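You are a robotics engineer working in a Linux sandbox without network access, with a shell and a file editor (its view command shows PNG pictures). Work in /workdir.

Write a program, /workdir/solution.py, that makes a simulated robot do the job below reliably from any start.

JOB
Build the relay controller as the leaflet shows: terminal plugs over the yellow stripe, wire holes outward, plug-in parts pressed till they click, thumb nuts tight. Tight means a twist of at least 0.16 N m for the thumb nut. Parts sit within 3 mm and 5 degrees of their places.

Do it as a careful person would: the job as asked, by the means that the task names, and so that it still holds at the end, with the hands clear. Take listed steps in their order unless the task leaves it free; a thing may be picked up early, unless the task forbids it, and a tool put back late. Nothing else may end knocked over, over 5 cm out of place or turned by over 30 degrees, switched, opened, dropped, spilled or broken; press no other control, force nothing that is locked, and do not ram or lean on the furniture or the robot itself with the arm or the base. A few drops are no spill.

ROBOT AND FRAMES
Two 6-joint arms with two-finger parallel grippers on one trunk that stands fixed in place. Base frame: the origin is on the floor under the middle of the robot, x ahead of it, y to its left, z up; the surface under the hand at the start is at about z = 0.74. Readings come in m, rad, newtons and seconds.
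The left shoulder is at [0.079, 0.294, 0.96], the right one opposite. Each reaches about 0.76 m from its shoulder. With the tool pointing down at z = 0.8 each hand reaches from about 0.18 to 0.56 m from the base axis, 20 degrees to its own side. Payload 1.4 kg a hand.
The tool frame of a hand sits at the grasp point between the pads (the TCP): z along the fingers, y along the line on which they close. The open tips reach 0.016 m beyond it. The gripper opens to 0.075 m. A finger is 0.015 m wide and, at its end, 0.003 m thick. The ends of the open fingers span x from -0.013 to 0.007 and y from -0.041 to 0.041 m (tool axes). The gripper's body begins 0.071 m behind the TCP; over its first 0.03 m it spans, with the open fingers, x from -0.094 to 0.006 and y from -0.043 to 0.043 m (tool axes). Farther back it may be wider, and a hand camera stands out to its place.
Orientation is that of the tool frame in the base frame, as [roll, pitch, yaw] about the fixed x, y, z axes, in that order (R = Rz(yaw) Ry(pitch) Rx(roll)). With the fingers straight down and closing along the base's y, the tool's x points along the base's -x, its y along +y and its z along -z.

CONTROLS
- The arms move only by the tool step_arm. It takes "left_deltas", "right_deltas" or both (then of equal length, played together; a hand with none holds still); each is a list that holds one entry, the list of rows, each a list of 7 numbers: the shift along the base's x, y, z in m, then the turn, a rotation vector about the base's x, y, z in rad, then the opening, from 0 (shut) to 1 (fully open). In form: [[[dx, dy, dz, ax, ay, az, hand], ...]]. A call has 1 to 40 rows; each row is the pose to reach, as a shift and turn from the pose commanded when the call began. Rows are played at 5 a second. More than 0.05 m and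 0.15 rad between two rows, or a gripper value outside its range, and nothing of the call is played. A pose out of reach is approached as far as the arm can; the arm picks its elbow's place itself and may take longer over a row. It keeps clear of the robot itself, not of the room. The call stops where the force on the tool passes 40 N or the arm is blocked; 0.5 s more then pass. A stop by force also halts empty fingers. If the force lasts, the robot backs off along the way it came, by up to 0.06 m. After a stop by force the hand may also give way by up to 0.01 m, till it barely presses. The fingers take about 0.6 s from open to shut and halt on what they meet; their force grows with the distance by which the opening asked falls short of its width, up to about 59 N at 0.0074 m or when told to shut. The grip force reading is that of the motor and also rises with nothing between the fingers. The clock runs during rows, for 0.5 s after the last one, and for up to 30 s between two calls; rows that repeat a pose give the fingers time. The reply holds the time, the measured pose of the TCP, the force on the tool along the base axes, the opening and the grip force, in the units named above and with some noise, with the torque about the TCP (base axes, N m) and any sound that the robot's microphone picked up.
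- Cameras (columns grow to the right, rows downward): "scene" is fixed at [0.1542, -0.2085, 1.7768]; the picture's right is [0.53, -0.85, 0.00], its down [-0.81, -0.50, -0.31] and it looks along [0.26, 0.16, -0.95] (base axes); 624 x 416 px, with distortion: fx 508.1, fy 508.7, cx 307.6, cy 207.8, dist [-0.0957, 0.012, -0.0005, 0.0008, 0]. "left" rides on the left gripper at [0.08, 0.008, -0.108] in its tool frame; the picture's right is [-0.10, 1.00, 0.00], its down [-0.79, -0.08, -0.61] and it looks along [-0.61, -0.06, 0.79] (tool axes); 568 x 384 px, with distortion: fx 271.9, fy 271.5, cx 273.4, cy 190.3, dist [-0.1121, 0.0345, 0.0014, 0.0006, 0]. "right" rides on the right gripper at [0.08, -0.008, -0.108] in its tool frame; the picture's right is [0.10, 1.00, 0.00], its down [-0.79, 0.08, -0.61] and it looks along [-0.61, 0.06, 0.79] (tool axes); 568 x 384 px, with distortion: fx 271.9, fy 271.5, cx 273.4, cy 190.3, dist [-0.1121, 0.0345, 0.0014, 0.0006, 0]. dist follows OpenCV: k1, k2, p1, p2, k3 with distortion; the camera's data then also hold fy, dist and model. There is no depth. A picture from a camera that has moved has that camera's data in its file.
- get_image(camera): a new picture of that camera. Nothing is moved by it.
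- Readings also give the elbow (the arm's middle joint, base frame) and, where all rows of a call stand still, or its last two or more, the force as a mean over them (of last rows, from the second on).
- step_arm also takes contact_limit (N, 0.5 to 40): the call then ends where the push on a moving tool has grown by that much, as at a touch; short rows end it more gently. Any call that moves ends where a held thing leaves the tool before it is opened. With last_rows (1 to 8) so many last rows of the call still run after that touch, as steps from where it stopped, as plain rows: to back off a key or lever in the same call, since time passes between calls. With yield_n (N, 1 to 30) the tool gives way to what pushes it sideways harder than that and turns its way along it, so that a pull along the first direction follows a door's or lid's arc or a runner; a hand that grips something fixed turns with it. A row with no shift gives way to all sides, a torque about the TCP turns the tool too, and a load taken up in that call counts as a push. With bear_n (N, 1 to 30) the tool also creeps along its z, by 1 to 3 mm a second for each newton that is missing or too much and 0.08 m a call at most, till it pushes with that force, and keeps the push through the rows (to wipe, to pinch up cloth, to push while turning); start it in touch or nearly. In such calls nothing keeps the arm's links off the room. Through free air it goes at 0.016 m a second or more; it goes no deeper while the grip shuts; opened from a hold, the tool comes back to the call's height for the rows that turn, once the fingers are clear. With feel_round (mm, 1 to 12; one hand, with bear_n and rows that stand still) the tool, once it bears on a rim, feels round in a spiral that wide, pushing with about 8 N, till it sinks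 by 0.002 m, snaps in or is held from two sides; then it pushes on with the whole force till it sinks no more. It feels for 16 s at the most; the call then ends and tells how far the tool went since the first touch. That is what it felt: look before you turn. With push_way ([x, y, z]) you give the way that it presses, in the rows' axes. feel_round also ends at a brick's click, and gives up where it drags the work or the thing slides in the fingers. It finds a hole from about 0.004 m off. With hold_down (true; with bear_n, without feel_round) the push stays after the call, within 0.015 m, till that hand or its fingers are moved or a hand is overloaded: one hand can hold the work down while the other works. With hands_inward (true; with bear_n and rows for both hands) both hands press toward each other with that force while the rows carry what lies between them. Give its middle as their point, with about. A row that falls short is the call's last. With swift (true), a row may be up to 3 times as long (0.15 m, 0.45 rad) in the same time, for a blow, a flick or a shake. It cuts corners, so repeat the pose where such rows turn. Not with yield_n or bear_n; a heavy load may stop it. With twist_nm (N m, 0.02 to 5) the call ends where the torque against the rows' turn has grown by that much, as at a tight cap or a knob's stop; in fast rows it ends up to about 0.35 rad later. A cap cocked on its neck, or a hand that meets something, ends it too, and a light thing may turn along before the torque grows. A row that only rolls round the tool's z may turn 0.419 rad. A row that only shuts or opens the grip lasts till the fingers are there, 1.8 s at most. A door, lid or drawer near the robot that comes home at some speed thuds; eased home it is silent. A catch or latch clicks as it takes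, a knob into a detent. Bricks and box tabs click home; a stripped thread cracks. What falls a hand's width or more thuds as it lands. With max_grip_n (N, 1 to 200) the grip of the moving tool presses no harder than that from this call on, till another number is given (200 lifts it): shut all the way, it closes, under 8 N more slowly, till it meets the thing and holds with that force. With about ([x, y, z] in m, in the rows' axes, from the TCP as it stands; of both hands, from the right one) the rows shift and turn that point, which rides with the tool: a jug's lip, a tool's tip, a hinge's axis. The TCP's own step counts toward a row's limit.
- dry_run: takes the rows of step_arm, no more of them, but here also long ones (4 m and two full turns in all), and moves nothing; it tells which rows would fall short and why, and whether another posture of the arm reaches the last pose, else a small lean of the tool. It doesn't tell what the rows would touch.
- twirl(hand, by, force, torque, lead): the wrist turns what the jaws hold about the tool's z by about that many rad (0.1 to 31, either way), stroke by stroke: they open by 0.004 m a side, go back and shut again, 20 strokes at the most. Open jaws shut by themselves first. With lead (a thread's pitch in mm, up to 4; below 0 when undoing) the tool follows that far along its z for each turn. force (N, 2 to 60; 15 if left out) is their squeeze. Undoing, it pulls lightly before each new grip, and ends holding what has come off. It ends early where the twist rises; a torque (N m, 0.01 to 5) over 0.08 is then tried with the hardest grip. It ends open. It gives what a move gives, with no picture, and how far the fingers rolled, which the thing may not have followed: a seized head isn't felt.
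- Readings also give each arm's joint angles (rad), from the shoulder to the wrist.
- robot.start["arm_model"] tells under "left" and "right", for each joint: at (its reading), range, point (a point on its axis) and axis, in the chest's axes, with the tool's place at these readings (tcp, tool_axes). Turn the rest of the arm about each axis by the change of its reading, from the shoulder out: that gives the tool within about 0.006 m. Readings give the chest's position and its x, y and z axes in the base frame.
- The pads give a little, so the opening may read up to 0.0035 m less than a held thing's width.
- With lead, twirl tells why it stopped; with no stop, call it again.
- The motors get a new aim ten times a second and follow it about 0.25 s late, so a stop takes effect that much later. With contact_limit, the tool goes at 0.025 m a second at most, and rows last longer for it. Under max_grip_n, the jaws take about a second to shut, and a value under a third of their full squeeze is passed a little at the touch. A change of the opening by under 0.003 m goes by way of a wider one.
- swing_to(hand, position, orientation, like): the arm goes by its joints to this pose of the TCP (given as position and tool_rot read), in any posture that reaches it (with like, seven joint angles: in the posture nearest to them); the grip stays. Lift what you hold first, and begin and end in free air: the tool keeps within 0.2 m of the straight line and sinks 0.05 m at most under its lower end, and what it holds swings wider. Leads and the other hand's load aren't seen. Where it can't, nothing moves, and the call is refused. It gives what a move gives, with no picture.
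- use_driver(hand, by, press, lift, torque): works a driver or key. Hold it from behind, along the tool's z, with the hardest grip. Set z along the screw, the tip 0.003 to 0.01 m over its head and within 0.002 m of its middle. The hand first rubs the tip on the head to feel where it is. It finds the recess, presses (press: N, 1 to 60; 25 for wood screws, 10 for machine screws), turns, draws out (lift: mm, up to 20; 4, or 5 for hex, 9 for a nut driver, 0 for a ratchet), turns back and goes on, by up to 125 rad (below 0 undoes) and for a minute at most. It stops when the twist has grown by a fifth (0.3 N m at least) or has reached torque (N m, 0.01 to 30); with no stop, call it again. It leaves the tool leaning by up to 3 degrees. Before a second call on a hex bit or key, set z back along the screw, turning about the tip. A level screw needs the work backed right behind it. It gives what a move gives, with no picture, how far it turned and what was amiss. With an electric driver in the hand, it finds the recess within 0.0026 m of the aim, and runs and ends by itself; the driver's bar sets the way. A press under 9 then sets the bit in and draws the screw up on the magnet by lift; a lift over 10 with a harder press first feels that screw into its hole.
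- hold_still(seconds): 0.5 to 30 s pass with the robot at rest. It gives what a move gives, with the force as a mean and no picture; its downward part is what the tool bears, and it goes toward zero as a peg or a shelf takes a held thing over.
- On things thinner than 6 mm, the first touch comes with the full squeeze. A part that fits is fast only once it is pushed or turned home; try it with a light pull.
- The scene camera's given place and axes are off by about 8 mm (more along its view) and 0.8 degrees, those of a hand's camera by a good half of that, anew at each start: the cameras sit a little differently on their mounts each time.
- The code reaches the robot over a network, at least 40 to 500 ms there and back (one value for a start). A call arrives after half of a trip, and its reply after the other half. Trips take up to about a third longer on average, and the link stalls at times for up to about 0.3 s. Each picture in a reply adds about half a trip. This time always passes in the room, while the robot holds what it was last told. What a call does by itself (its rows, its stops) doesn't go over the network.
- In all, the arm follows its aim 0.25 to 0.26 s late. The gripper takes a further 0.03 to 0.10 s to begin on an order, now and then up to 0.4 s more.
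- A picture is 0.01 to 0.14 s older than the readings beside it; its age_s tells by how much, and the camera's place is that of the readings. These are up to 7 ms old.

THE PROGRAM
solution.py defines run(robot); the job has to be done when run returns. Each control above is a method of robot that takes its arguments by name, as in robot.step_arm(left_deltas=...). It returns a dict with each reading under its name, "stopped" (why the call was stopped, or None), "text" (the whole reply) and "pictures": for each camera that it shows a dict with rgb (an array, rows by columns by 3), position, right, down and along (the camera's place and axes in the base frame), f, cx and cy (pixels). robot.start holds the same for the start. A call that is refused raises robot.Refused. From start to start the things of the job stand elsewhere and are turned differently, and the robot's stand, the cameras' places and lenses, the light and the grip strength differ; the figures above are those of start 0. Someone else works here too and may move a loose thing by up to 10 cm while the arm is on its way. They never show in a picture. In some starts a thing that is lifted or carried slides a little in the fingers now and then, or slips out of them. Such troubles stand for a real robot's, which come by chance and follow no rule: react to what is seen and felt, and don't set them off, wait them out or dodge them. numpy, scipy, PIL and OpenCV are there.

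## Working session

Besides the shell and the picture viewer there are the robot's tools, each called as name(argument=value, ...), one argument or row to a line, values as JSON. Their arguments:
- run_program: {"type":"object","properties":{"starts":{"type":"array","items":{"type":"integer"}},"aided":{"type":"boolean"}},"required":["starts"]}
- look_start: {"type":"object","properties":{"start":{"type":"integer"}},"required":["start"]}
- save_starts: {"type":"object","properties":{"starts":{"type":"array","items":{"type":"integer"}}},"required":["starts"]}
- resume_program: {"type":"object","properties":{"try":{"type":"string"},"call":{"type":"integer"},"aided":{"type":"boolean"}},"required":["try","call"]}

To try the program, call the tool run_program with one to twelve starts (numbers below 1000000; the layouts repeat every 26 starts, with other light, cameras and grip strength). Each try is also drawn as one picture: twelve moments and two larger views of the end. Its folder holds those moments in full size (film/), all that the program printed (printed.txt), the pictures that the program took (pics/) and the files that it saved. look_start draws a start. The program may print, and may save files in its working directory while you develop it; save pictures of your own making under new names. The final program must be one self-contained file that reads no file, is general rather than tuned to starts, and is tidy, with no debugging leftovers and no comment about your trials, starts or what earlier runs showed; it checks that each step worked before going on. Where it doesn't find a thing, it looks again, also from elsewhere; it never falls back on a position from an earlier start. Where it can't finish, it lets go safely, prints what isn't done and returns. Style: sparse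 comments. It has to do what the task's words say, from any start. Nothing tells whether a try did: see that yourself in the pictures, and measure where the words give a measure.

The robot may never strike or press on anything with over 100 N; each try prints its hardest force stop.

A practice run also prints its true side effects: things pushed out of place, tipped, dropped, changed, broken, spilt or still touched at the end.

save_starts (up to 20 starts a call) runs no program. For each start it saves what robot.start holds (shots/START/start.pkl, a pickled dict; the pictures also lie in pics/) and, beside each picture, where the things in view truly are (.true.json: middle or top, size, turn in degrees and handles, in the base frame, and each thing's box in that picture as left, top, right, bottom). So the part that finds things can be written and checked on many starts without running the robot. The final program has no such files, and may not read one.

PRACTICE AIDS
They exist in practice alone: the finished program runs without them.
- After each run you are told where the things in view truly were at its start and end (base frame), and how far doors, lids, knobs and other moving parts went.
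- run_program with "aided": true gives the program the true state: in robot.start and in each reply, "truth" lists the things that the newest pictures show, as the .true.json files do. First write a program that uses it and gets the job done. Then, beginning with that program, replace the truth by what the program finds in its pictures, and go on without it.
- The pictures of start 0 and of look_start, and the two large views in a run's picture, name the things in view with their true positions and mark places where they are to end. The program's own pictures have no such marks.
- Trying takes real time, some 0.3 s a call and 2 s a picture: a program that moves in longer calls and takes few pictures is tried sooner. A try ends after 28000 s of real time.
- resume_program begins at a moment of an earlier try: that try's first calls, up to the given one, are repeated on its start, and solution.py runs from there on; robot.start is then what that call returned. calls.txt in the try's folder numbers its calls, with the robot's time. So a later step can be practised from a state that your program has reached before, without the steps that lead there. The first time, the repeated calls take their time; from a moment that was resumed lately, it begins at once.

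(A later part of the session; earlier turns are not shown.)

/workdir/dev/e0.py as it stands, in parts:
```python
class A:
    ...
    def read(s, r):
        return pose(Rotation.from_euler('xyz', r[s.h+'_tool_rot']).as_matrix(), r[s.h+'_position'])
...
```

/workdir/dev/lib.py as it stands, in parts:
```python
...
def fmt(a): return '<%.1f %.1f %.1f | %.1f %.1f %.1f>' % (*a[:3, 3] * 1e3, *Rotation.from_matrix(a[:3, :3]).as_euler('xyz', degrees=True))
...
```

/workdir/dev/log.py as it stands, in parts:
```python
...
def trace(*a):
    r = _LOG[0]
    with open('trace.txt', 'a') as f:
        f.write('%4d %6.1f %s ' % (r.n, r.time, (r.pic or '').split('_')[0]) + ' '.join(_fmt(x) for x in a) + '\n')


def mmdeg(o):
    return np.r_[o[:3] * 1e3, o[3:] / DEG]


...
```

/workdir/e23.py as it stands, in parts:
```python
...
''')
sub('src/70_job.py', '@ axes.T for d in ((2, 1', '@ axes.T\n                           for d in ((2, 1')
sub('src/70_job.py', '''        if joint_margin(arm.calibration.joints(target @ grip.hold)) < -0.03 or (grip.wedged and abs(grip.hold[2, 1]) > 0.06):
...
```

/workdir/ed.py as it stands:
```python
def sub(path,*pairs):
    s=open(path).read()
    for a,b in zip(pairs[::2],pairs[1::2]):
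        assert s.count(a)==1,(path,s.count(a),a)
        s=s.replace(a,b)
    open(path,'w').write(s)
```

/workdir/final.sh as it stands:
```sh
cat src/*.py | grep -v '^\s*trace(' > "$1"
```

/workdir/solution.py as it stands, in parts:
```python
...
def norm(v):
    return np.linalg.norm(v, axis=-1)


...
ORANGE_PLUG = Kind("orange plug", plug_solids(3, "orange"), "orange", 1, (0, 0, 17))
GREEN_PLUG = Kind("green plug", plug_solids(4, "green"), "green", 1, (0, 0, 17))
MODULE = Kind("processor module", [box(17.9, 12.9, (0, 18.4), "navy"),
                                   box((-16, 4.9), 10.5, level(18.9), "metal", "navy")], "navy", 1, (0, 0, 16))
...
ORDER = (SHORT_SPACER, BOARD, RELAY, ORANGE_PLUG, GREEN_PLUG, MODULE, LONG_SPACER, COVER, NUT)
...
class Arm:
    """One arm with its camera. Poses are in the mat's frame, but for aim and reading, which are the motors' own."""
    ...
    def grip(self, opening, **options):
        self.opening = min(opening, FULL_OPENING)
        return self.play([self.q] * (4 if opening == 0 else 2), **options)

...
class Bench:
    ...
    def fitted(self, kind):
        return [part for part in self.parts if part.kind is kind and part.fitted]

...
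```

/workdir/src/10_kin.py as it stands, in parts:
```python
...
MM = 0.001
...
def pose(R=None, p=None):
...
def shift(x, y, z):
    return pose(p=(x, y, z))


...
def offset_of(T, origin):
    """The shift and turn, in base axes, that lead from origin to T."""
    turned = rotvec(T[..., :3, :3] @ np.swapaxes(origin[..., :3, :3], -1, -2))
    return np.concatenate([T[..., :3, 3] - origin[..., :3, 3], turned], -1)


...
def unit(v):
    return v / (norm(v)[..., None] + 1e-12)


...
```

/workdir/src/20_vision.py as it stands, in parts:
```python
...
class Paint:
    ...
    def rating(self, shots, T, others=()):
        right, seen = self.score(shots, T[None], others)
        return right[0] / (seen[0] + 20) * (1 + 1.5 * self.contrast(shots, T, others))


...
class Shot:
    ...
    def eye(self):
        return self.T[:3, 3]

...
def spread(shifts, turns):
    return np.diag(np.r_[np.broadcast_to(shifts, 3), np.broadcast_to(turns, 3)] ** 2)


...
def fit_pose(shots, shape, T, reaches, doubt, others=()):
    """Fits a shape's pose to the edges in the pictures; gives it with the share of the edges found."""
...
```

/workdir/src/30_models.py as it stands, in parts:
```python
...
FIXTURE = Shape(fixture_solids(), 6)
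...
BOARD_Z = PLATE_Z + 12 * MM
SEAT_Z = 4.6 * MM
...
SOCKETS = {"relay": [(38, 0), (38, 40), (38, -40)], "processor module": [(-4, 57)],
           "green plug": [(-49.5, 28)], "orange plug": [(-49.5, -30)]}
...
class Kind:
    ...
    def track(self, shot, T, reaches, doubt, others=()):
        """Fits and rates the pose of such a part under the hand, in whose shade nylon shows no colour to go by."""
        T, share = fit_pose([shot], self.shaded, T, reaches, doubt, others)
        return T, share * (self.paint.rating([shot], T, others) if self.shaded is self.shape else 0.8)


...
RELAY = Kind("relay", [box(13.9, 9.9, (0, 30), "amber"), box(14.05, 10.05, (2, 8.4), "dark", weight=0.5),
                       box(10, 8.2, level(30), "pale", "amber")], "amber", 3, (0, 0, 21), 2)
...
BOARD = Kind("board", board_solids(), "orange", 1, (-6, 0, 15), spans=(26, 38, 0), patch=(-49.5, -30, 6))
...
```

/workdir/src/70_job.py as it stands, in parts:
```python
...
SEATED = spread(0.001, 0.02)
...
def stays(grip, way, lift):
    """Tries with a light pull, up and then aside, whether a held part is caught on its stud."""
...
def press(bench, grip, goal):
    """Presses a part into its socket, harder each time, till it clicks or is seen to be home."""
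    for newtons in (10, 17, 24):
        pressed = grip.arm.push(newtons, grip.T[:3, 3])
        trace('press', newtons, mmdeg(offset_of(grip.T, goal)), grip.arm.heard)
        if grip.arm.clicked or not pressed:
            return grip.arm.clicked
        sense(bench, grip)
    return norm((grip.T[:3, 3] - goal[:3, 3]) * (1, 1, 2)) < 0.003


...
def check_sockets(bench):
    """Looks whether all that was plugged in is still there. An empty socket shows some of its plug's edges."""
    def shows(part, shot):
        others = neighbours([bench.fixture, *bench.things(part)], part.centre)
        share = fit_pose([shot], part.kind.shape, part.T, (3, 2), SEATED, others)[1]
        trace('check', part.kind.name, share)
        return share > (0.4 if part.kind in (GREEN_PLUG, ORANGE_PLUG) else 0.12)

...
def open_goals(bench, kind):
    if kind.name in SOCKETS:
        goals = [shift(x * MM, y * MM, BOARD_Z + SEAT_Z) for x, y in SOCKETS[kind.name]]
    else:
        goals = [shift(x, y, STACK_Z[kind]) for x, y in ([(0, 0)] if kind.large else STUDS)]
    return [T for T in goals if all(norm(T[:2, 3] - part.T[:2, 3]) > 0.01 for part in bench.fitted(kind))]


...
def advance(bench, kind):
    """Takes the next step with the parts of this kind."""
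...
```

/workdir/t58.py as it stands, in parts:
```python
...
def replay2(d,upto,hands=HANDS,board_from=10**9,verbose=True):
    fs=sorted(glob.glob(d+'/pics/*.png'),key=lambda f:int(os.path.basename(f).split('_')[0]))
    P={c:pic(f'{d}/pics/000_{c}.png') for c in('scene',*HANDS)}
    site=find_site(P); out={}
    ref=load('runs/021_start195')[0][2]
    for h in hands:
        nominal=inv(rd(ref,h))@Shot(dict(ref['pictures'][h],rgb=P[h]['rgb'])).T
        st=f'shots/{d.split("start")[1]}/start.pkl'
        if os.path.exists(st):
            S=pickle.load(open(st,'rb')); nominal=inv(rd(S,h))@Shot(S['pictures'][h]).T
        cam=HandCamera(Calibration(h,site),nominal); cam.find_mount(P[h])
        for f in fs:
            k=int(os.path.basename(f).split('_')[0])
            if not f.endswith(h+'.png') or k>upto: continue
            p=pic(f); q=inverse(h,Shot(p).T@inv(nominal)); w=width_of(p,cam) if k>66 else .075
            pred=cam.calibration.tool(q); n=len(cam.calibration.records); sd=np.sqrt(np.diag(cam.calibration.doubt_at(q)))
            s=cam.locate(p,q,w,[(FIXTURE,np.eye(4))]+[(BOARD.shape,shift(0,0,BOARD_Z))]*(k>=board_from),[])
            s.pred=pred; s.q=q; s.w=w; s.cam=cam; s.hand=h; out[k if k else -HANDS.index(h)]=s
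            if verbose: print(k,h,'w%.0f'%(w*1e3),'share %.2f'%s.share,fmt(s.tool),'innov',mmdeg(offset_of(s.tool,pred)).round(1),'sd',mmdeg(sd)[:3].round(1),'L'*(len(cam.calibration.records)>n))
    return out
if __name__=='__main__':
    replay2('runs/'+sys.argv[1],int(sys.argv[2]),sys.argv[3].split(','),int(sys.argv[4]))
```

View /workdir/v/a.png

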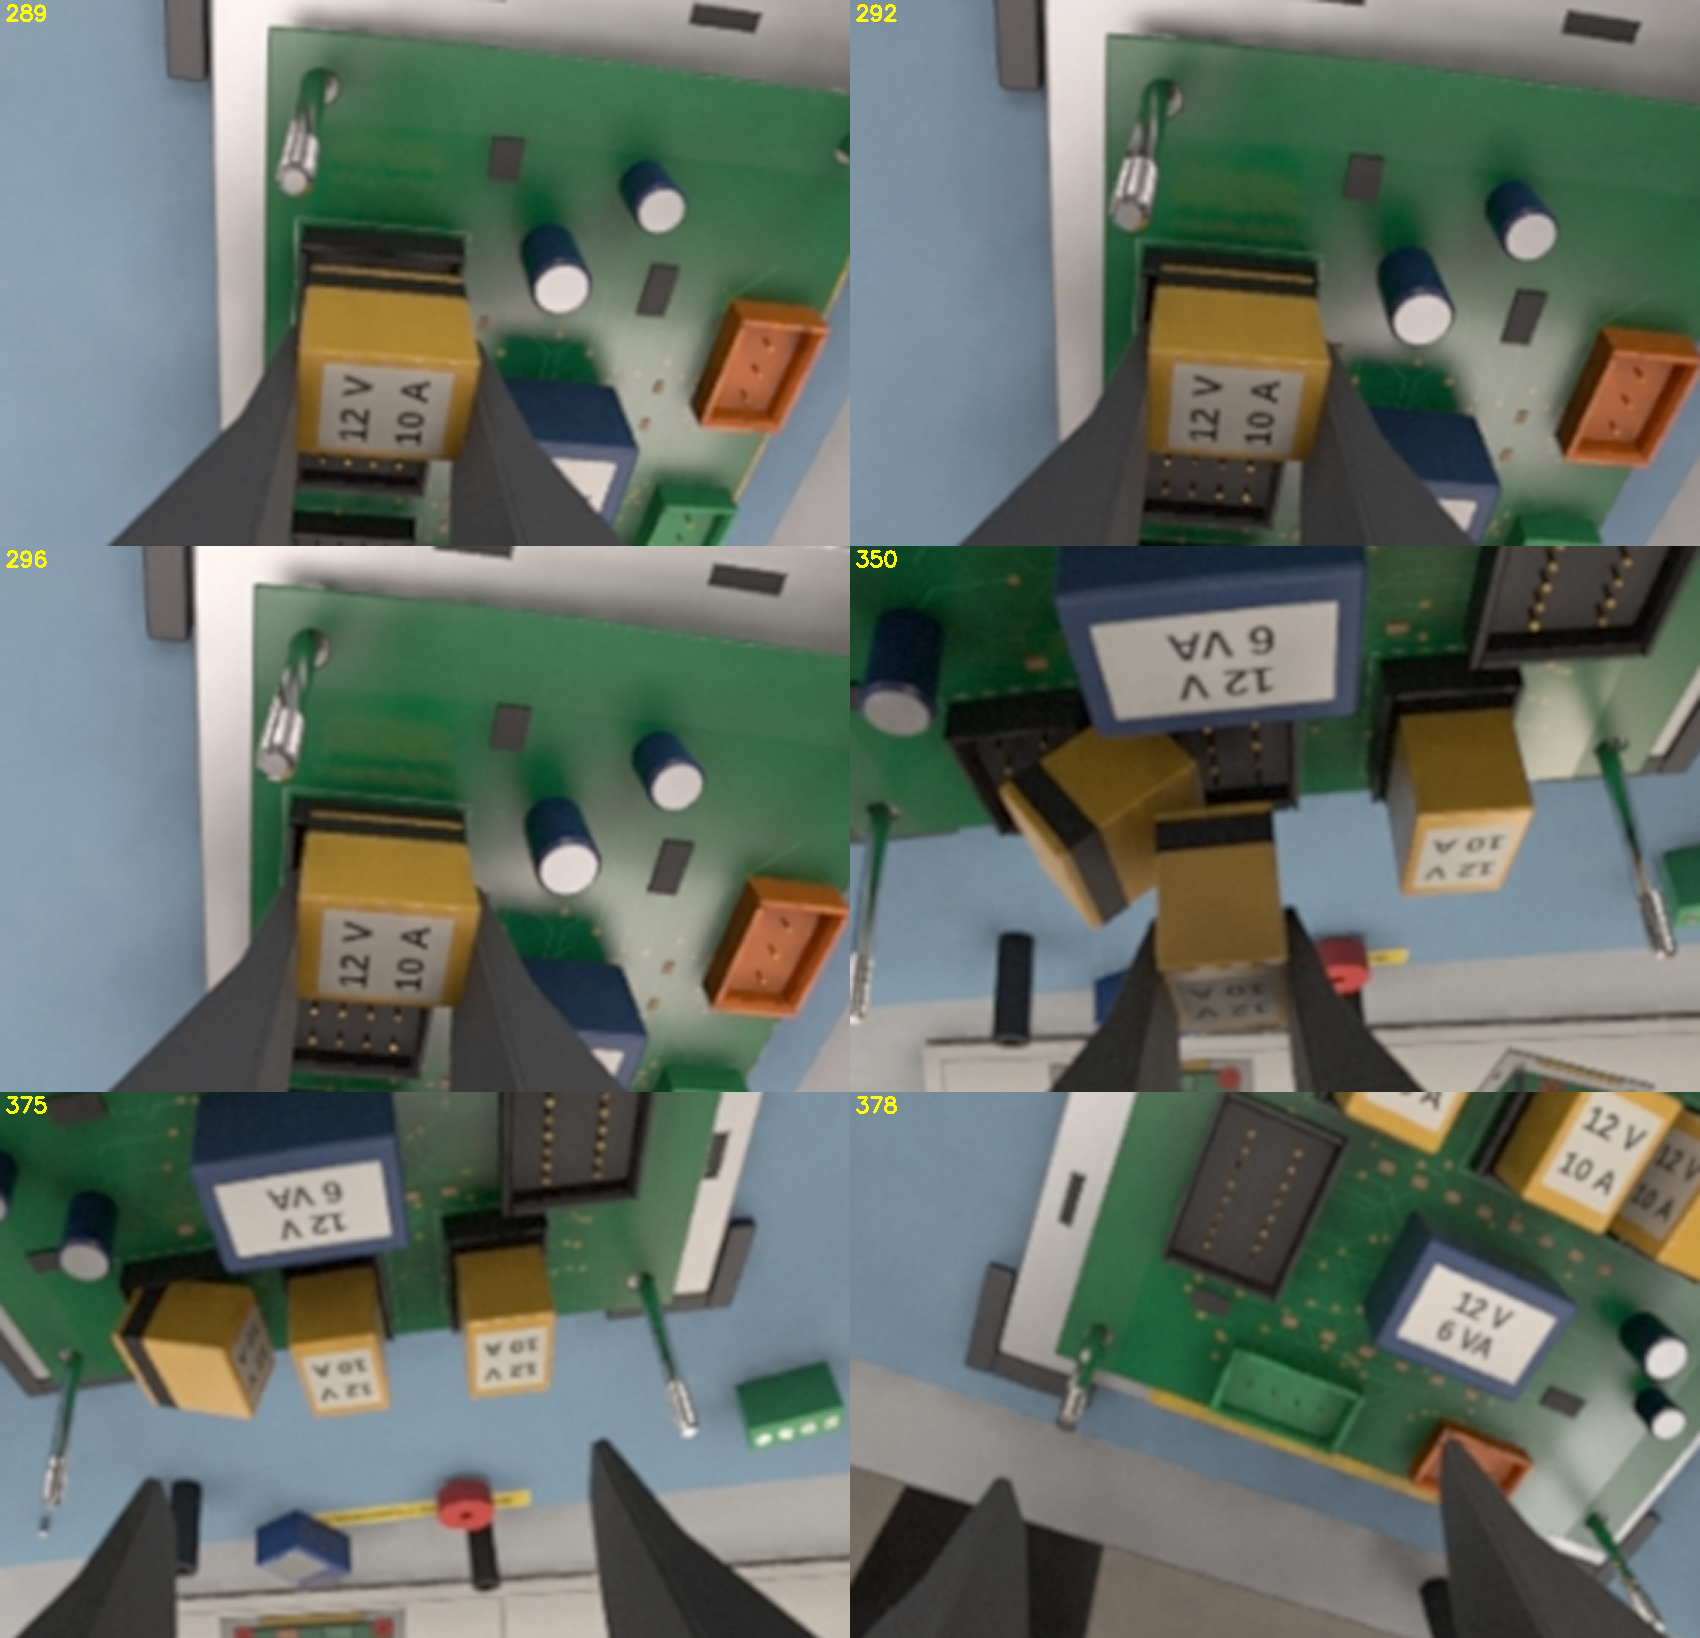

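```bash
cd /workdir; ls runs/021_start195 | head; cat dev/log.py | head -30; for f in runs/01[5-9]_*/ runs/02[01]_*/; do grep -H "press 24" $f*.txt; done | cut -c1-170 | head -30; for n in 10 17 24; do cat runs/01[5-9]_*/*.txt runs/02[01]_*/*.txt | grep "press $n" | awk '/snap|click/{a++} END{print a, NR}'; done; cat runs/01[89]_*/*.txt runs/02[01]_*/*.txt | grep "check relay" | head -5; grep -n "RIM_Z\|SEAT_Z\|^SOCKETS" -A1 src/30_models.py | head
```

```text
calls.txt
film
film.png
log.pkl
pics
printed.txt
solution.py
trace.txt


# ---- development logger
import pickle as _pk, time as _tm, os as _os, traceback as _tb
_LOG = [None]


def _fmt(a):
    if isinstance(a, np.ndarray) and a.shape == (4, 4):
        return '<%.1f %.1f %.1f | %.1f %.1f %.1f>' % (*a[:3, 3] * 1e3, *Rotation.from_matrix(a[:3, :3]).as_euler('xyz', degrees=True))
    if isinstance(a, np.ndarray): return '[' + ' '.join('%.1f' % x for x in a.ravel()) + ']'
    return '%.3f' % a if isinstance(a, (float, np.floating)) else str(a)


def trace(*a):
    r = _LOG[0]
    with open('trace.txt', 'a') as f:
        f.write('%4d %6.1f %s ' % (r.n, r.time, (r.pic or '').split('_')[0]) + ' '.join(_fmt(x) for x in a) + '\n')


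def mmdeg(o):
    return np.r_[o[:3] * 1e3, o[3:] / DEG]


class _Log:
    def __init__(self, robot):
        self._r = robot; self.start = robot.start; self.Refused = robot.Refused
        self._f = open('log.pkl', 'wb'); self._dump('start', {}, robot.start); self.n = 0; self.last = robot.start; self.t0 = _tm.time(); self.wall = 0
        self.pic = None; self.time = 0

runs/015_start1/trace.txt: 301  389.3 337 press 24 [0.1 0.6 -1.1 -0.3 -0.5 -0.0] 
runs/019_start130/trace.txt: 303  443.6 342 press 24 [-8.5 2.6 -3.2 1.2 2.0 -0.7] 
runs/019_start133/trace.txt: 308  416.5 346 press 24 [0.5 -2.4 5.2 -0.9 0.3 -0.5] 
runs/020_start161/trace.txt: 358  445.8 397 press 24 [3.0 1.0 4.3 -3.8 0.4 0.4] 
runs/020_start175/trace.txt: 390  582.7 433 press 24 [1.5 -0.4 2.4 -0.6 -0.3 0.2] 
runs/020_start175/trace.txt: 402  604.9 446 press 24 [-0.2 0.2 2.3 0.1 -0.4 0.0] 
runs/020_start175/trace.txt: 414  627.2 459 press 24 [-0.1 1.1 2.9 -0.3 -0.6 -0.2] 
runs/020_start175/trace.txt: 426  649.7 471 press 24 [2.0 2.2 2.6 0.2 -0.4 0.1] 
runs/020_start175/trace.txt: 438  671.9 484 press 24 [-2.2 -0.7 3.0 0.1 -0.7 0.1] 
runs/020_start175/trace.txt: 450  694.0 496 press 24 [-2.0 2.0 2.8 -0.2 -0.4 -0.3] 
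runs/020_start175/trace.txt: 462  716.0 509 press 24 [1.0 -1.2 2.4 0.0 -0.5 -0.2] 
runs/020_start175/trace.txt: 474  738.2 522 press 24 [-0.8 -1.2 2.8 -0.1 -0.1 -0.0] 
runs/020_start175/trace.txt: 486  760.3 534 press 24 [1.8 3.9 3.5 -0.3 -0.3 0.0] 
275 289
1 14
 13
 309  436.0 349 check relay 0.697
 309  436.0 349 check relay 0.664
 309  436.0 349 check relay 0.648
 523  721.3 573 check relay 0.710
 523  721.3 573 check relay 0.689
55:SEAT_Z = 4.6 * MM
56:RIM_Z = 11 * MM
57-COVER_Z = BOARD_Z + 39.6 * MM
58:SOCKETS = {"relay": [(38, 0), (38, 40), (38, -40)], "processor module": [(-4, 57)],
59-           "green plug": [(-49.5, 28)], "orange plug": [(-49.5, -30)]}
```

```bash
cd /workdir; cat > t69.py <<'E'
import sys; _a=sys.argv[1:]
exec(open('t58.py').read().split("if __name__")[0])
import warnings; warnings.filterwarnings('ignore')
d='runs/030_start2023'
S=replay2(d,380,hands=[_a[0]],board_from=256,verbose=False)
goals=[shift(x*MM,y*MM,BOARD_Z+SEAT_Z) for x,y in SOCKETS['relay']]
oth=[(FIXTURE,np.eye(4)),(BOARD.shape,shift(0,0,BOARD_Z))]
if _a[0]=='right':
    g=min(goals,key=lambda T:T[1,3])
    for k in (283,286,289,292,294,296):
        s=S[k]; print(k,'w',s.w,'share %.2f'%s.share,fmt(s.tool),'innov',mmdeg(offset_of(s.tool,s.pred)).round(1))
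    s=S[296]; ray=unit(s.eye-g[:3,3])
    for a in (0,4,8,12):
        T,r=RELAY.track(s,pose(p=a*MM*ray)@g,(5,3,2),spread(.002,.03)); print(a,mmdeg(offset_of(T,g)).round(1),round(r,2))
else:
    for k in (350,375,378):
        for g in goals:
            o=oth+[(RELAY.shape,h) for h in goals if h is not g]
            T,sh=fit_pose([S[k]],RELAY.shape,g,(3,2),SEATED,o); print(k,g[1,3],round(sh,2),round(RELAY.paint.rating([S[k]],T,o),2))
E
export OMP_NUM_THREADS=1 OPENBLAS_NUM_THREADS=1; python3 t69.py right > v/s1.txt 2>&1 & python3 t69.py left > v/s2.txt 2>&1; wait; cat v/s1.txt v/s2.txt
```

```text
283 w 0.028 share 0.63 <129.3 18.4 27.1 | 179.5 0.2 -41.6> innov [-0.6 -0.  -1.  -0.   0.1  0.1]
286 w 0.028 share 0.60 <36.3 -39.5 69.0 | 178.9 -3.8 -89.8> innov [-0.2  0.9 -1.   0.1  0.2  0.2]
289 w 0.028 share 0.60 <36.9 -43.0 68.5 | 179.7 1.9 -90.5> innov [-0.   0.4 -0.4  0.1  0.1  0. ]
292 w 0.028 share 0.58 <36.0 -42.1 55.1 | 179.8 2.6 -90.3> innov [-0.2  0.9 -0.5  0.1  0.1  0.1]
294 w 0.028 share 0.58 <35.8 -42.4 55.1 | 179.9 2.5 -90.2> innov [ 0.   0.3 -0.3  0.   0.1  0.1]
296 w 0.028 share 0.57 <35.4 -42.7 55.1 | 180.0 2.3 -90.1> innov [ 0.6 -0.2 -0.   0.   0.   0. ]
0 [ 0.9 -1.1  0.4 -0.1 -0.7  0.3] 0.39
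4 [ 1.  -1.7  1.5  0.2 -0.8  0.3] 0.38
8 [-1.  -2.6  3.   0.5 -0.1  0.2] 0.38
12 [-0.6 -5.2  8.5  2.  -0.2  0.4] 0.32
350 0.0 0.01 0.17
350 0.04 0.43 0.72
350 -0.04 0.1 0.29
375 0.0 0.62 0.69
375 0.04 0.6 0.81
375 -0.04 0.09 0.72
378 0.0 0.74 0.81
378 0.04 0.86 0.92
378 -0.04 0.24 0.64
```

```bash
cd /workdir; for k in relay "processor module"; do cat runs/01[89]_*/trace.txt runs/02[01]_*/trace.txt | grep "check $k" | awk '{print $NF}' | sort -n | awk '{a[NR]=$1; h[int($1*10)]++} END{printf "n=%d: ",NR; for(i=0;i<10;i++) printf "%d ",h[i]; print ""}'; done
python3 - <<'E'
import glob
n=0
for f in glob.glob('runs/01[89]_*/trace.txt')+glob.glob('runs/02[01]_*/trace.txt'):
    L=[l.split() for l in open(f) if ' check ' in l]
    if any(l[4]=='relay' and .12<float(l[-1])<.35 for l in L) and n<8:
        n+=1; print(f[5:20],' '.join(f'{l[0]}{l[4][0]}{l[-1][1:4]}' for l in L))
from ed import sub
sub('src/70_job.py','''    """Presses a part into its socket, harder each time, till it clicks or is seen to be home."""''','''    """Presses a part into its socket, harder each time, till it clicks or is both seen and felt to be home."""''')
sub('src/70_job.py','''    return norm((grip.T[:3, 3] - goal[:3, 3]) * (1, 1, 2)) < 0.003
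''','''    return norm((grip.T[:3, 3] - goal[:3, 3]) * (1, 1, 2)) < 0.003 and stays(grip, goal[:3, 3], 0.005)
''')
E
cat > dev/x_deaf.py <<'E'


_press = press
_count = [0]


def press(bench, grip, goal):
    if len(bench.fitted(RELAY)) == 1 and not _count[0]:
        _count[0] = 1
        keep = Arm.clicked
        Arm.clicked = False
        try:
            out = _press(bench, grip, goal)
        finally:
            Arm.clicked = keep
        trace('DEAF', out, grip.arm.heard)
        grip.arm.heard = ""
        return out
    return _press(bench, grip, goal)


def build(bench):
    for kind in ORDER[:3]:
        for _ in range(16):
            if open_goals(bench, kind):
                advance(bench, kind)
    check_sockets(bench)
E
for d in runs/030_*; do echo $d $(stat -c %y $d/pics/000_left.png | cut -c12-19) $(stat -c %y $d/film.png | cut -c12-19); done; cat src/*.py dev/log.py dev/x_deaf.py > solution.py
```

```text
n=240: 24 1 1 2 11 39 94 41 27 0 
n=65: 17 0 1 3 11 6 15 9 3 0 
020_start174/tr 305r.66 305r.35 305r.82 452r.57 452r.16 452r.85 452o.00 452o.74 452g.00 452g.67 452p.00 452p.50 582r.66 582r.52 582r.66 582o.68 582g.61 582p.58
021_start197/tr 393r.69 393r.70 393r.54 514r.61 514r.72 514r.28 514o.44 514g.00 514g.56 514p.00 514p.67 642r.71 642r.82 642r.79 642o.00 642o.74 642g.00 642g.48 642p.47
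runs/030_start1051 00:00:00 00:00:00
runs/030_start2002 00:00:00 00:00:00
runs/030_start2003 00:00:00 00:00:00
runs/030_start2004 00:00:00 00:00:00
runs/030_start2005 00:00:00 00:00:00
runs/030_start2007 00:00:00 00:00:00
runs/030_start2008 00:00:00 00:00:00
runs/030_start2011 00:00:00 00:00:00
runs/030_start2014 00:00:00 00:00:00
runs/030_start2018 00:00:00 00:00:00
runs/030_start2020 00:00:00 00:00:00
runs/030_start2023 00:00:00 00:00:00
```

run_program(
  starts=[2023],
  aided=true,
)

```text
start 2023: the program ran to its end; ended at 469 s after 352 calls; force stops 0; side effects: none; picture: runs/031_start2023/film.png
truly, at the start (base frame, m): short spacer middle [0.282, -0.266, 0.746], turned -16.0 degrees; long spacer middle [0.506, -0.352, 0.767], turned 82.0 degrees; short spacer middle [0.627, -0.25, 0.746], turned 168.0 degrees; long spacer middle [0.283, -0.17, 0.759], turned -169.0 degrees; short spacer middle [0.522, -0.448, 0.754], turned 65.0 degrees; long spacer middle [0.551, -0.188, 0.767], turned 72.0 degrees; short spacer middle [0.645, -0.388, 0.746], turned -134.0 degrees; long spacer middle [0.613, -0.072, 0.759], turned -62.0 degrees; main board middle [0.359, 0.247, 0.765], turned 92.0 degrees; clear cover middle [0.382, -0.35, 0.767], turned -90.0 degrees; plug-in relay middle [0.53, -0.085, 0.763], turned -42.0 degrees; plug-in relay middle [0.525, 0.195, 0.763], turned -62.0 degrees; plug-in relay middle [0.575, 0.298, 0.755], turned -94.0 degrees; green terminal plug middle [0.528, 0.039, 0.758], turned 106.0 degrees; orange terminal plug middle [0.47, 0.255, 0.758], turned -108.0 degrees; processor module middle [0.599, -0.15, 0.757], turned -59.0 degrees
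truly, at the end (base frame, m): long spacer middle [0.506, -0.352, 0.767], turned 82.0 degrees; short spacer middle [0.449, -0.186, 0.759], turned -155.0 degrees; long spacer middle [0.283, -0.17, 0.759], turned -169.0 degrees; short spacer middle [0.344, -0.186, 0.759], turned 124.0 degrees; long spacer middle [0.551, -0.188, 0.767], turned 72.0 degrees; long spacer middle [0.613, -0.072, 0.759], turned -62.0 degrees; main board middle [0.397, -0.105, 0.778], turned -90.0 degrees; clear cover middle [0.382, -0.35, 0.767], turned -90.0 degrees; plug-in relay middle [0.435, -0.145, 0.785], turned -90.0 degrees; plug-in relay middle [0.435, -0.065, 0.785], turned -90.0 degrees; plug-in relay middle [0.435, -0.105, 0.785], turned -90.0 degrees; orange terminal plug middle [0.47, 0.255, 0.758], turned -108.0 degrees; processor module middle [0.599, -0.15, 0.757], turned -59.0 degrees; thumb nut middle [0.576, -0.078, 0.755], turned 88.0 degrees; label feeder middle [0.37, 0.672, 0.777], turned 180.0 degrees; order label middle [0.37, 0.705, 0.816], turned 180.0 degrees
Not done: 1 x orange plug, 1 x green plug, 1 x processor module, 4 x long spacer, 1 x cover, 4 x thumb nut (last trouble: None)
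wall 714 calls 671 cpu 41
```

```bash
cd /workdir; sh final.sh solution.py; d=$(ls -d runs/03*_start2023 | tail -1); echo $d; sed -n '/==== relay/,$p' $d/trace.txt | grep -v "track\|miss\|down" | cut -c1-170 | head -70
```

```text
runs/031_start2023
 230  299.9 262 ==== relay right 0.707 0.011 <133.6 21.1 0.0 | 0.0 0.0 49.6> <133.6 21.1 30.0 | 180.0 0.0 -40.4>
 240  315.0 269 gripped 27.300 28.100
 241  315.0 274 sense 0.682 True [-1.0 0.0 -2.6 0.0 -3.5 -0.1] <128.3 20.9 0.1 | 3.6 0.4 48.8>
 241  315.0 274 goal <38.0 -40.0 21.6 | 0.0 0.0 0.0> 0.176 <90.0 -328.0 0.0 | 0.0 0.0 -15.0> 4.329
 244  318.2 277 sense 0.637 False [1.1 -0.0 7.1 -0.0 5.5 0.0] <35.8 -40.1 36.0 | -5.4 0.9 0.4>
 246  321.5 279 sense 0.629 False [0.2 0.0 -0.1 -0.0 0.6 -0.0] <37.0 -41.4 34.1 | -0.7 0.2 -0.3>
 246  321.5 279 over [-1.0 -1.4 6.1 -0.7 0.2 -0.3]
 247  323.9 279 dive 0 [0.0 0.0] [0.0 0.0] [-1.1 -1.3 -7.0]
 248  326.7 279 press 10 [-1.3 -1.3 0.0 -0.3 0.3 0.1] 
 249  326.7 283 sense 0.620 False [0.0 -0.1 0.1 0.0 0.0 -0.1] <36.0 -40.7 21.7 | -0.2 0.4 0.2>
 250  329.9 283 press 17 [-1.3 -1.6 0.4 -0.3 0.3 0.2] 
 251  329.9 285 sense 0.604 False [0.0 0.0 -0.0 0.0 -0.0 -0.1] <35.9 -41.0 21.7 | -0.2 0.4 0.3>
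 252  333.3 285 press 24 [-1.8 -1.9 -0.3 -0.4 0.4 0.4] 
 253  333.3 287 sense 0.587 False [0.0 0.0 -0.0 0.0 -0.0 -0.0] <35.7 -41.5 21.6 | -0.3 0.4 0.3>
 254  335.1 287 stays 1.022 [7.4 -8.5 4.7] [7.6 -8.0 5.0] 27.300 
 256  336.1 290 sense 0.611 False [0.1 0.1 0.1 -0.0 0.4 -0.1] <41.1 -50.7 32.1 | -1.0 0.9 0.2>
 257  338.8 290 over [0.4 -0.2 6.0 -0.2 0.1 0.1]
 258  340.6 290 dive 1 [0.5 0.5] [-0.7 -0.9] [-0.2 0.0 -7.1]
 259  343.4 290 press 10 [-0.2 -0.4 -0.4 -0.3 0.3 -0.0] 
 260  343.4 295 sense 0.593 False [-0.1 -0.0 -0.2 -0.0 -0.4 -0.0] <37.2 -40.6 21.9 | 0.2 0.4 -0.1>
 261  346.6 295 press 17 [0.0 -0.5 0.0 -0.0 0.2 -0.0] 
 262  346.6 297 sense 0.586 False [-0.0 0.0 -0.1 -0.0 -0.0 -0.0] <37.1 -40.9 21.9 | 0.1 0.4 -0.0>
 263  350.0 297 press 24 [-0.3 -1.5 -0.1 -0.1 0.2 0.1] 
 264  350.0 299 sense 0.566 False [0.0 0.0 0.0 -0.0 0.0 -0.0] <36.9 -41.4 21.8 | -0.0 0.4 0.0>
 265  351.8 299 stays 1.029 [5.4 -10.0 3.4] [7.6 -8.0 5.0] 27.300 
 267  352.8 302 sense 0.601 False [0.2 0.0 0.2 -0.0 0.5 0.0] <39.4 -51.4 32.1 | -1.2 1.3 -0.2>
 268  355.6 302 over [-1.8 -1.9 4.9 -0.2 0.4 -0.1]
 269  357.4 302 dive 2 [1.0 0.5] [-1.0 -1.1] [1.5 1.4 -7.4]
 270  360.2 302 press 10 [-0.4 1.3 -6.1 0.1 0.7 0.0] heard: snap
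 282  378.7 318 inspect relay 2 0.529 0.459 <128.5 300.2 0.0 | 0.0 -0.0 -151.8>
 282  378.7 318 ==== relay left 1.831 0.011 <128.5 300.2 0.0 | 0.0 -0.0 -151.8> <127.0 302.9 29.5 | -180.0 20.0 118.2>
 291  389.1 324 gripped 27.300 28.100
 292  389.1 329 sense 0.629 True [-2.1 -0.0 -0.3 0.0 -1.5 0.0] <127.3 299.8 0.0 | 1.4 0.0 -152.2>
 292  389.1 329 goal <38.0 40.0 21.6 | 0.0 0.0 180.0> 1.464 <-22.0 152.0 0.0 | 0.0 0.0 -135.0> 4.581
 295  392.9 332 sense 0.621 False [0.0 0.1 -0.3 0.0 0.5 -0.0] <34.7 40.3 45.1 | -0.5 -0.3 179.9>
 297  395.6 334 sense 0.623 False [0.1 -0.0 0.0 -0.0 0.4 -0.0] <34.8 41.4 32.6 | -0.5 -0.1 179.9>
 297  395.6 334 over [-3.2 1.4 4.6 0.5 0.1 -0.1]
 298  397.8 334 dive 0 [0.0 0.0] [0.0 0.0] [0.9 -0.1 -6.0]
 299  400.6 334 press 10 [0.6 -1.0 0.2 -0.4 -0.0 0.0] heard: snap
 300  400.6 337 sense 0.591 False [-0.5 0.2 -0.3 0.0 -1.5 0.0] <37.7 39.2 22.6 | 1.9 0.0 179.9>
 301  403.7 337 press 17 [0.5 -1.7 0.7 -2.2 -0.1 -0.0] heard: snap
 302  403.7 340 sense 0.604 False [-0.4 0.0 -0.1 -0.0 -1.2 -0.0] <37.8 38.9 22.6 | 3.5 -0.0 180.0>
 303  406.9 340 press 24 [0.6 -2.2 0.4 -3.7 0.1 -0.0] heard: snap
 304  406.9 342 sense 0.612 False [-0.1 -0.1 -0.1 -0.0 -0.3 -0.1] <37.8 38.8 22.7 | 4.1 -0.0 -179.9>
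 305  408.7 342 stays 0.474 [4.7 2.3 0.7] [7.6 8.0 5.0] 27.300 heard: snap
 306  409.7 342 DEAF True heard: snap
 315  420.2 353 inspect relay 2 0.583 0.416 <178.9 402.3 -10.5 | 0.7 0.3 -3.3>
 315  420.2 353 ==== relay left 2.999 0.011 <178.9 402.3 -10.5 | 0.7 0.3 -3.3> <174.6 402.2 18.8 | 179.2 29.7 176.3>
 324  431.4 359 gripped 19.100 20.100
 325  431.4 364 sense 0.332 True [-0.3 -0.2 -0.1 -0.0 0.5 -0.1] <178.3 402.8 -10.5 | 0.8 0.8 -3.4>
 325  431.4 364 goal <38.0 0.0 21.6 | 0.0 0.0 0.0> 2.281 <-22.0 152.0 0.0 | -0.0 -0.0 -45.0> 5.039
 328  435.7 367 sense 0.650 False [-0.2 -0.0 -0.1 0.0 -0.4 -0.0] <35.5 -3.5 47.6 | -0.0 -0.2 -0.1>
 330  438.5 369 sense 0.691 False [-0.3 0.0 0.4 0.0 -1.7 0.0] <35.5 -2.1 34.3 | 0.1 -1.4 -0.3>
 330  438.5 369 over [-2.5 -2.1 6.3 0.1 -1.4 -0.3]
 331  441.5 369 dive 0 [0.0 0.0] [0.0 0.0] [0.1 0.3 -5.1]
 332  444.3 369 press 10 [0.7 0.8 -0.2 0.3 -0.3 0.0] heard: snap
 341  455.2 381 check relay 0.869
 341  455.2 381 check relay 0.585
 341  455.2 381 check relay 0.605
 350  466.3 390 end 2
```

```bash
cd /workdir; python3 - <<'E'
from ed import sub
sub('src/70_job.py','''        return share > (0.4 if part.kind in (GREEN_PLUG, ORANGE_PLUG) else 0.12)''','''        return share > {RELAY: 0.3, MODULE: 0.12}.get(part.kind, 0.4)''')
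E
sh final.sh solution.py; python3 unused.py solution.py; python3 -c "import solution"; diff bak/final_027.py solution.py; cp solution.py bak/final_032.py; cp -r src bak/src_032; grep -H "^wall" runs/01[4-9]_*/printed.txt runs/02*_*/printed.txt | sed 's/.printed.txt//; s/runs.//' | awk '{printf "%s %s; ",$1,$2}'
```

```text
unused top run
unused arg edges eye
undefined []
lines 2292 longest 120
2034c2034
<     """Presses a part into its socket, harder each time, till it clicks or is seen to be home."""
---
>     """Presses a part into its socket, harder each time, till it clicks or is both seen and felt to be home."""
2040c2040
<     return norm((grip.T[:3, 3] - goal[:3, 3]) * (1, 1, 2)) < 0.003
---
>     return norm((grip.T[:3, 3] - goal[:3, 3]) * (1, 1, 2)) < 0.003 and stays(grip, goal[:3, 3], 0.005)
2118c2118
<         return share > (0.4 if part.kind in (GREEN_PLUG, ORANGE_PLUG) else 0.12)
---
>         return share > {RELAY: 0.3, MODULE: 0.12}.get(part.kind, 0.4)
```

```bash
cd /workdir; python3 t55.py '030*' 0 4 v/a.png; python3 t55.py '030*' 4 8 v/b.png; cmp solution.py bak/final_032.py
```

```text
(no output)
```

run_program(
  starts=[2024,2025,2026,2049],
)

```text
start 2024: the program ran to its end; ended at 1498 s after 1024 calls; force stops 0; side effects: none; picture: runs/032_start2024/film.png
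truly, at the start (base frame, m): short spacer middle [0.232, -0.075, 0.746], turned 121.0 degrees; long spacer middle [0.24, -0.006, 0.759], turned -83.0 degrees; short spacer middle [0.562, -0.043, 0.746], turned -90.0 degrees; long spacer middle [0.476, 0.026, 0.767], turned 172.0 degrees; short spacer middle [0.537, -0.391, 0.754], turned -6.0 degrees; long spacer middle [0.566, -0.313, 0.759], turned 9.0 degrees; short spacer middle [0.24, -0.127, 0.746], turned 93.0 degrees; long spacer middle [0.551, -0.237, 0.767], turned -53.0 degrees; main board middle [0.334, 0.364, 0.763], turned 75.0 degrees; clear cover middle [0.312, -0.344, 0.764], turned 125.0 degrees; plug-in relay middle [0.575, 0.085, 0.75], turned 81.0 degrees; plug-in relay middle [0.628, 0.337, 0.755], turned -107.0 degrees; plug-in relay middle [0.335, 0.157, 0.763], turned -120.0 degrees; green terminal plug middle [0.598, 0.267, 0.75], turned 102.0 degrees; orange terminal plug middle [0.456, -0.05, 0.758], turned -164.0 degrees; processor module middle [0.535, 0.016, 0.757], turned 26.0 degrees
truly, at the end (base frame, m): short spacer middle [0.399, -0.086, 0.759], turned 73.0 degrees; long spacer middle [0.399, -0.086, 0.785], turned 66.0 degrees; long spacer middle [0.294, -0.085, 0.785], turned -11.0 degrees; main board middle [0.347, -0.005, 0.778], turned -91.0 degrees; clear cover middle [0.347, -0.005, 0.815], turned -91.0 degrees; plug-in relay middle [0.384, -0.045, 0.785], turned -91.0 degrees; plug-in relay middle [0.385, -0.005, 0.785], turned -91.0 degrees; plug-in relay middle [0.385, 0.035, 0.785], turned 89.0 degrees; orange terminal plug middle [0.297, -0.034, 0.78], turned -91.0 degrees; processor module middle [0.343, 0.052, 0.779], turned -91.0 degrees; thumb nut middle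 [0.294, -0.085, 0.815], turned -143.0 degrees; thumb nut middle [0.399, -0.085, 0.815], turned -112.0 degrees; label feeder middle [0.32, 0.772, 0.777], turned -180.0 degrees
The controller is built.

start 2025: the program ran to its end; ended at 1645 s after 966 calls; force stops 0; side effects: none; picture: runs/032_start2025/film.png
truly, at the start (base frame, m): short spacer middle [0.24, -0.01, 0.746], turned -177.0 degrees; long spacer middle [0.409, -0.462, 0.767], turned 82.0 degrees; short spacer middle [0.513, -0.286, 0.754], turned 167.0 degrees; long spacer middle [0.426, -0.494, 0.767], turned -172.0 degrees; short spacer middle [0.477, -0.46, 0.754], turned 129.0 degrees; long spacer middle [0.518, -0.127, 0.767], turned 152.0 degrees; short spacer middle [0.243, -0.266, 0.746], turned -173.0 degrees; long spacer middle [0.458, -0.374, 0.767], turned 53.0 degrees; main board middle [0.335, 0.087, 0.769], turned -179.0 degrees; clear cover middle [0.332, -0.35, 0.767], turned -90.0 degrees; plug-in relay middle [0.572, 0.189, 0.75], turned 6.0 degrees; plug-in relay middle [0.231, -0.111, 0.75], turned -31.0 degrees; plug-in relay middle [0.467, 0.134, 0.763], turned -75.0 degrees; green terminal plug middle [0.54, 0.017, 0.758], turned 63.0 degrees; orange terminal plug middle [0.463, 0.256, 0.758], turned 24.0 degrees; processor module middle [0.536, 0.258, 0.757], turned -161.0 degrees
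truly, at the end (base frame, m): long spacer middle [0.296, -0.184, 0.785], turned 64.0 degrees; short spacer middle [0.295, -0.185, 0.759], turned -58.0 degrees; long spacer middle [0.296, -0.025, 0.785], turned -96.0 degrees; short spacer middle [0.4, -0.186, 0.759], turned 156.0 degrees; long spacer middle [0.401, -0.024, 0.785], turned 178.0 degrees; long spacer middle [0.4, -0.185, 0.785], turned -100.0 degrees; main board middle [0.348, -0.105, 0.778], turned -90.0 degrees; clear cover middle [0.348, -0.106, 0.815], turned 90.0 degrees; plug-in relay middle [0.386, -0.145, 0.785], turned 90.0 degrees; plug-in relay middle [0.386, -0.105, 0.785], turned 90.0 degrees; plug-in relay middle [0.386, -0.065, 0.785], turned -90.0 degrees; green terminal plug middle [0.299, -0.077, 0.78], turned -90.0 degrees; orange terminal plug middle [0.299, -0.135, 0.78], turned -90.0 degrees; processor module middle [0.344, -0.048, 0.779], turned -91.0 degrees; thumb nut middle [0.295, -0.025, 0.815], turned -135.0 degrees; thumb nut middle [0.4, -0.185, 0.815], turned -74.0 degrees
The controller is built.

start 2026: the program ran to its end; ended at 765 s after 561 calls; force stops 0; side effects: none; picture: runs/032_start2026/film.png
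truly, at the start (base frame, m): short spacer middle [0.456, -0.474, 0.754], turned -115.0 degrees; long spacer middle [0.569, 0.045, 0.759], turned -28.0 degrees; short spacer middle [0.511, -0.022, 0.754], turned -47.0 degrees; long spacer middle [0.585, -0.423, 0.759], turned -162.0 degrees; short spacer middle [0.515, -0.278, 0.754], turned 15.0 degrees; long spacer middle [0.478, -0.257, 0.767], turned 109.0 degrees; short spacer middle [0.522, -0.318, 0.754], turned 13.0 degrees; long spacer middle [0.576, -0.171, 0.759], turned 113.0 degrees; main board middle [0.447, 0.301, 0.76], turned -178.0 degrees; clear cover middle [0.332, -0.35, 0.767], turned -90.0 degrees; plug-in relay middle [0.573, -0.012, 0.75], turned 49.0 degrees; plug-in relay middle [0.317, 0.121, 0.763], turned 128.0 degrees; plug-in relay middle [0.46, -0.08, 0.763], turned 147.0 degrees; green terminal plug middle [0.394, 0.131, 0.758], turned -129.0 degrees; orange terminal plug middle [0.546, 0.204, 0.758], turned 171.0 degrees; processor module middle [0.524, 0.064, 0.757], turned 160.0 degrees
truly, at the end (base frame, m): short spacer middle [0.399, -0.185, 0.759], turned -61.0 degrees; long spacer middle [0.569, 0.045, 0.759], turned -28.0 degrees; short spacer middle [0.399, -0.025, 0.759], turned -31.0 degrees; long spacer middle [0.585, -0.423, 0.759], turned -162.0 degrees; short spacer middle [0.294, -0.185, 0.759], turned 157.0 degrees; long spacer middle [0.478, -0.257, 0.767], turned 109.0 degrees; short spacer middle [0.294, -0.025, 0.759], turned 174.0 degrees; long spacer middle [0.576, -0.171, 0.759], turned 113.0 degrees; main board middle [0.516, 0.362, 0.758], turned 156.0 degrees; clear cover middle [0.332, -0.35, 0.767], turned -90.0 degrees; plug-in relay middle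 [0.573, -0.012, 0.75], turned 49.0 degrees; plug-in relay middle [0.317, 0.121, 0.763], turned 128.0 degrees; plug-in relay middle [0.46, -0.08, 0.763], turned 147.0 degrees; green terminal plug middle [0.394, 0.131, 0.758], turned -129.0 degrees; orange terminal plug middle [0.546, 0.204, 0.758], turned 171.0 degrees; processor module middle [0.524, 0.064, 0.757], turned 160.0 degrees
Not done: 1 x board, 3 x relay, 1 x orange plug, 1 x green plug, 1 x processor module, 4 x long spacer, 1 x cover, 4 x thumb nut (last trouble: the fingers can't get at the board)

start 2049: the program ran to its end; ended at 1528 s after 989 calls; force stops 0; side effects: none; picture: runs/032_start2049/film.png
truly, at the start (base frame, m): short spacer middle [0.282, -0.266, 0.746], turned -16.0 degrees; long spacer middle [0.506, -0.352, 0.767], turned 82.0 degrees; short spacer middle [0.627, -0.25, 0.746], turned 168.0 degrees; long spacer middle [0.283, -0.17, 0.759], turned -169.0 degrees; short spacer middle [0.522, -0.448, 0.754], turned 65.0 degrees; long spacer middle [0.551, -0.188, 0.767], turned 72.0 degrees; short spacer middle [0.645, -0.388, 0.746], turned -134.0 degrees; long spacer middle [0.613, -0.072, 0.759], turned -62.0 degrees; main board middle [0.359, 0.247, 0.765], turned 92.0 degrees; clear cover middle [0.382, -0.35, 0.767], turned -90.0 degrees; plug-in relay middle [0.53, -0.085, 0.763], turned -42.0 degrees; plug-in relay middle [0.525, 0.195, 0.763], turned -62.0 degrees; plug-in relay middle [0.575, 0.298, 0.755], turned -94.0 degrees; green terminal plug middle [0.528, 0.039, 0.758], turned 106.0 degrees; orange terminal plug middle [0.47, 0.255, 0.758], turned -108.0 degrees; processor module middle [0.599, -0.15, 0.757], turned -59.0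 degrees
truly, at the end (base frame, m): long spacer middle [0.344, -0.186, 0.785], turned 122.0 degrees; short spacer middle [0.449, -0.186, 0.759], turned -30.0 degrees; long spacer middle [0.345, -0.026, 0.785], turned -159.0 degrees; short spacer middle [0.344, -0.186, 0.759], turned 119.0 degrees; long spacer middle [0.449, -0.186, 0.785], turned -113.0 degrees; long spacer middle [0.45, -0.026, 0.785], turned -63.0 degrees; main board middle [0.396, -0.105, 0.778], turned -90.0 degrees; clear cover middle [0.397, -0.105, 0.815], turned 90.0 degrees; plug-in relay middle [0.434, -0.145, 0.785], turned -90.0 degrees; plug-in relay middle [0.434, -0.105, 0.785], turned -90.0 degrees; green terminal plug middle [0.347, -0.077, 0.78], turned -90.0 degrees; orange terminal plug middle [0.347, -0.135, 0.78], turned -90.0 degrees; thumb nut middle [0.45, -0.026, 0.815], turned -164.0 degrees; thumb nut middle [0.449, -0.186, 0.815], turned 52.0 degrees; thumb nut middle [0.344, -0.185, 0.815], turned -112.0 degrees; label feeder middle [0.37, 0.672, 0.777], turned 180.0 degrees
The controller is built.
```

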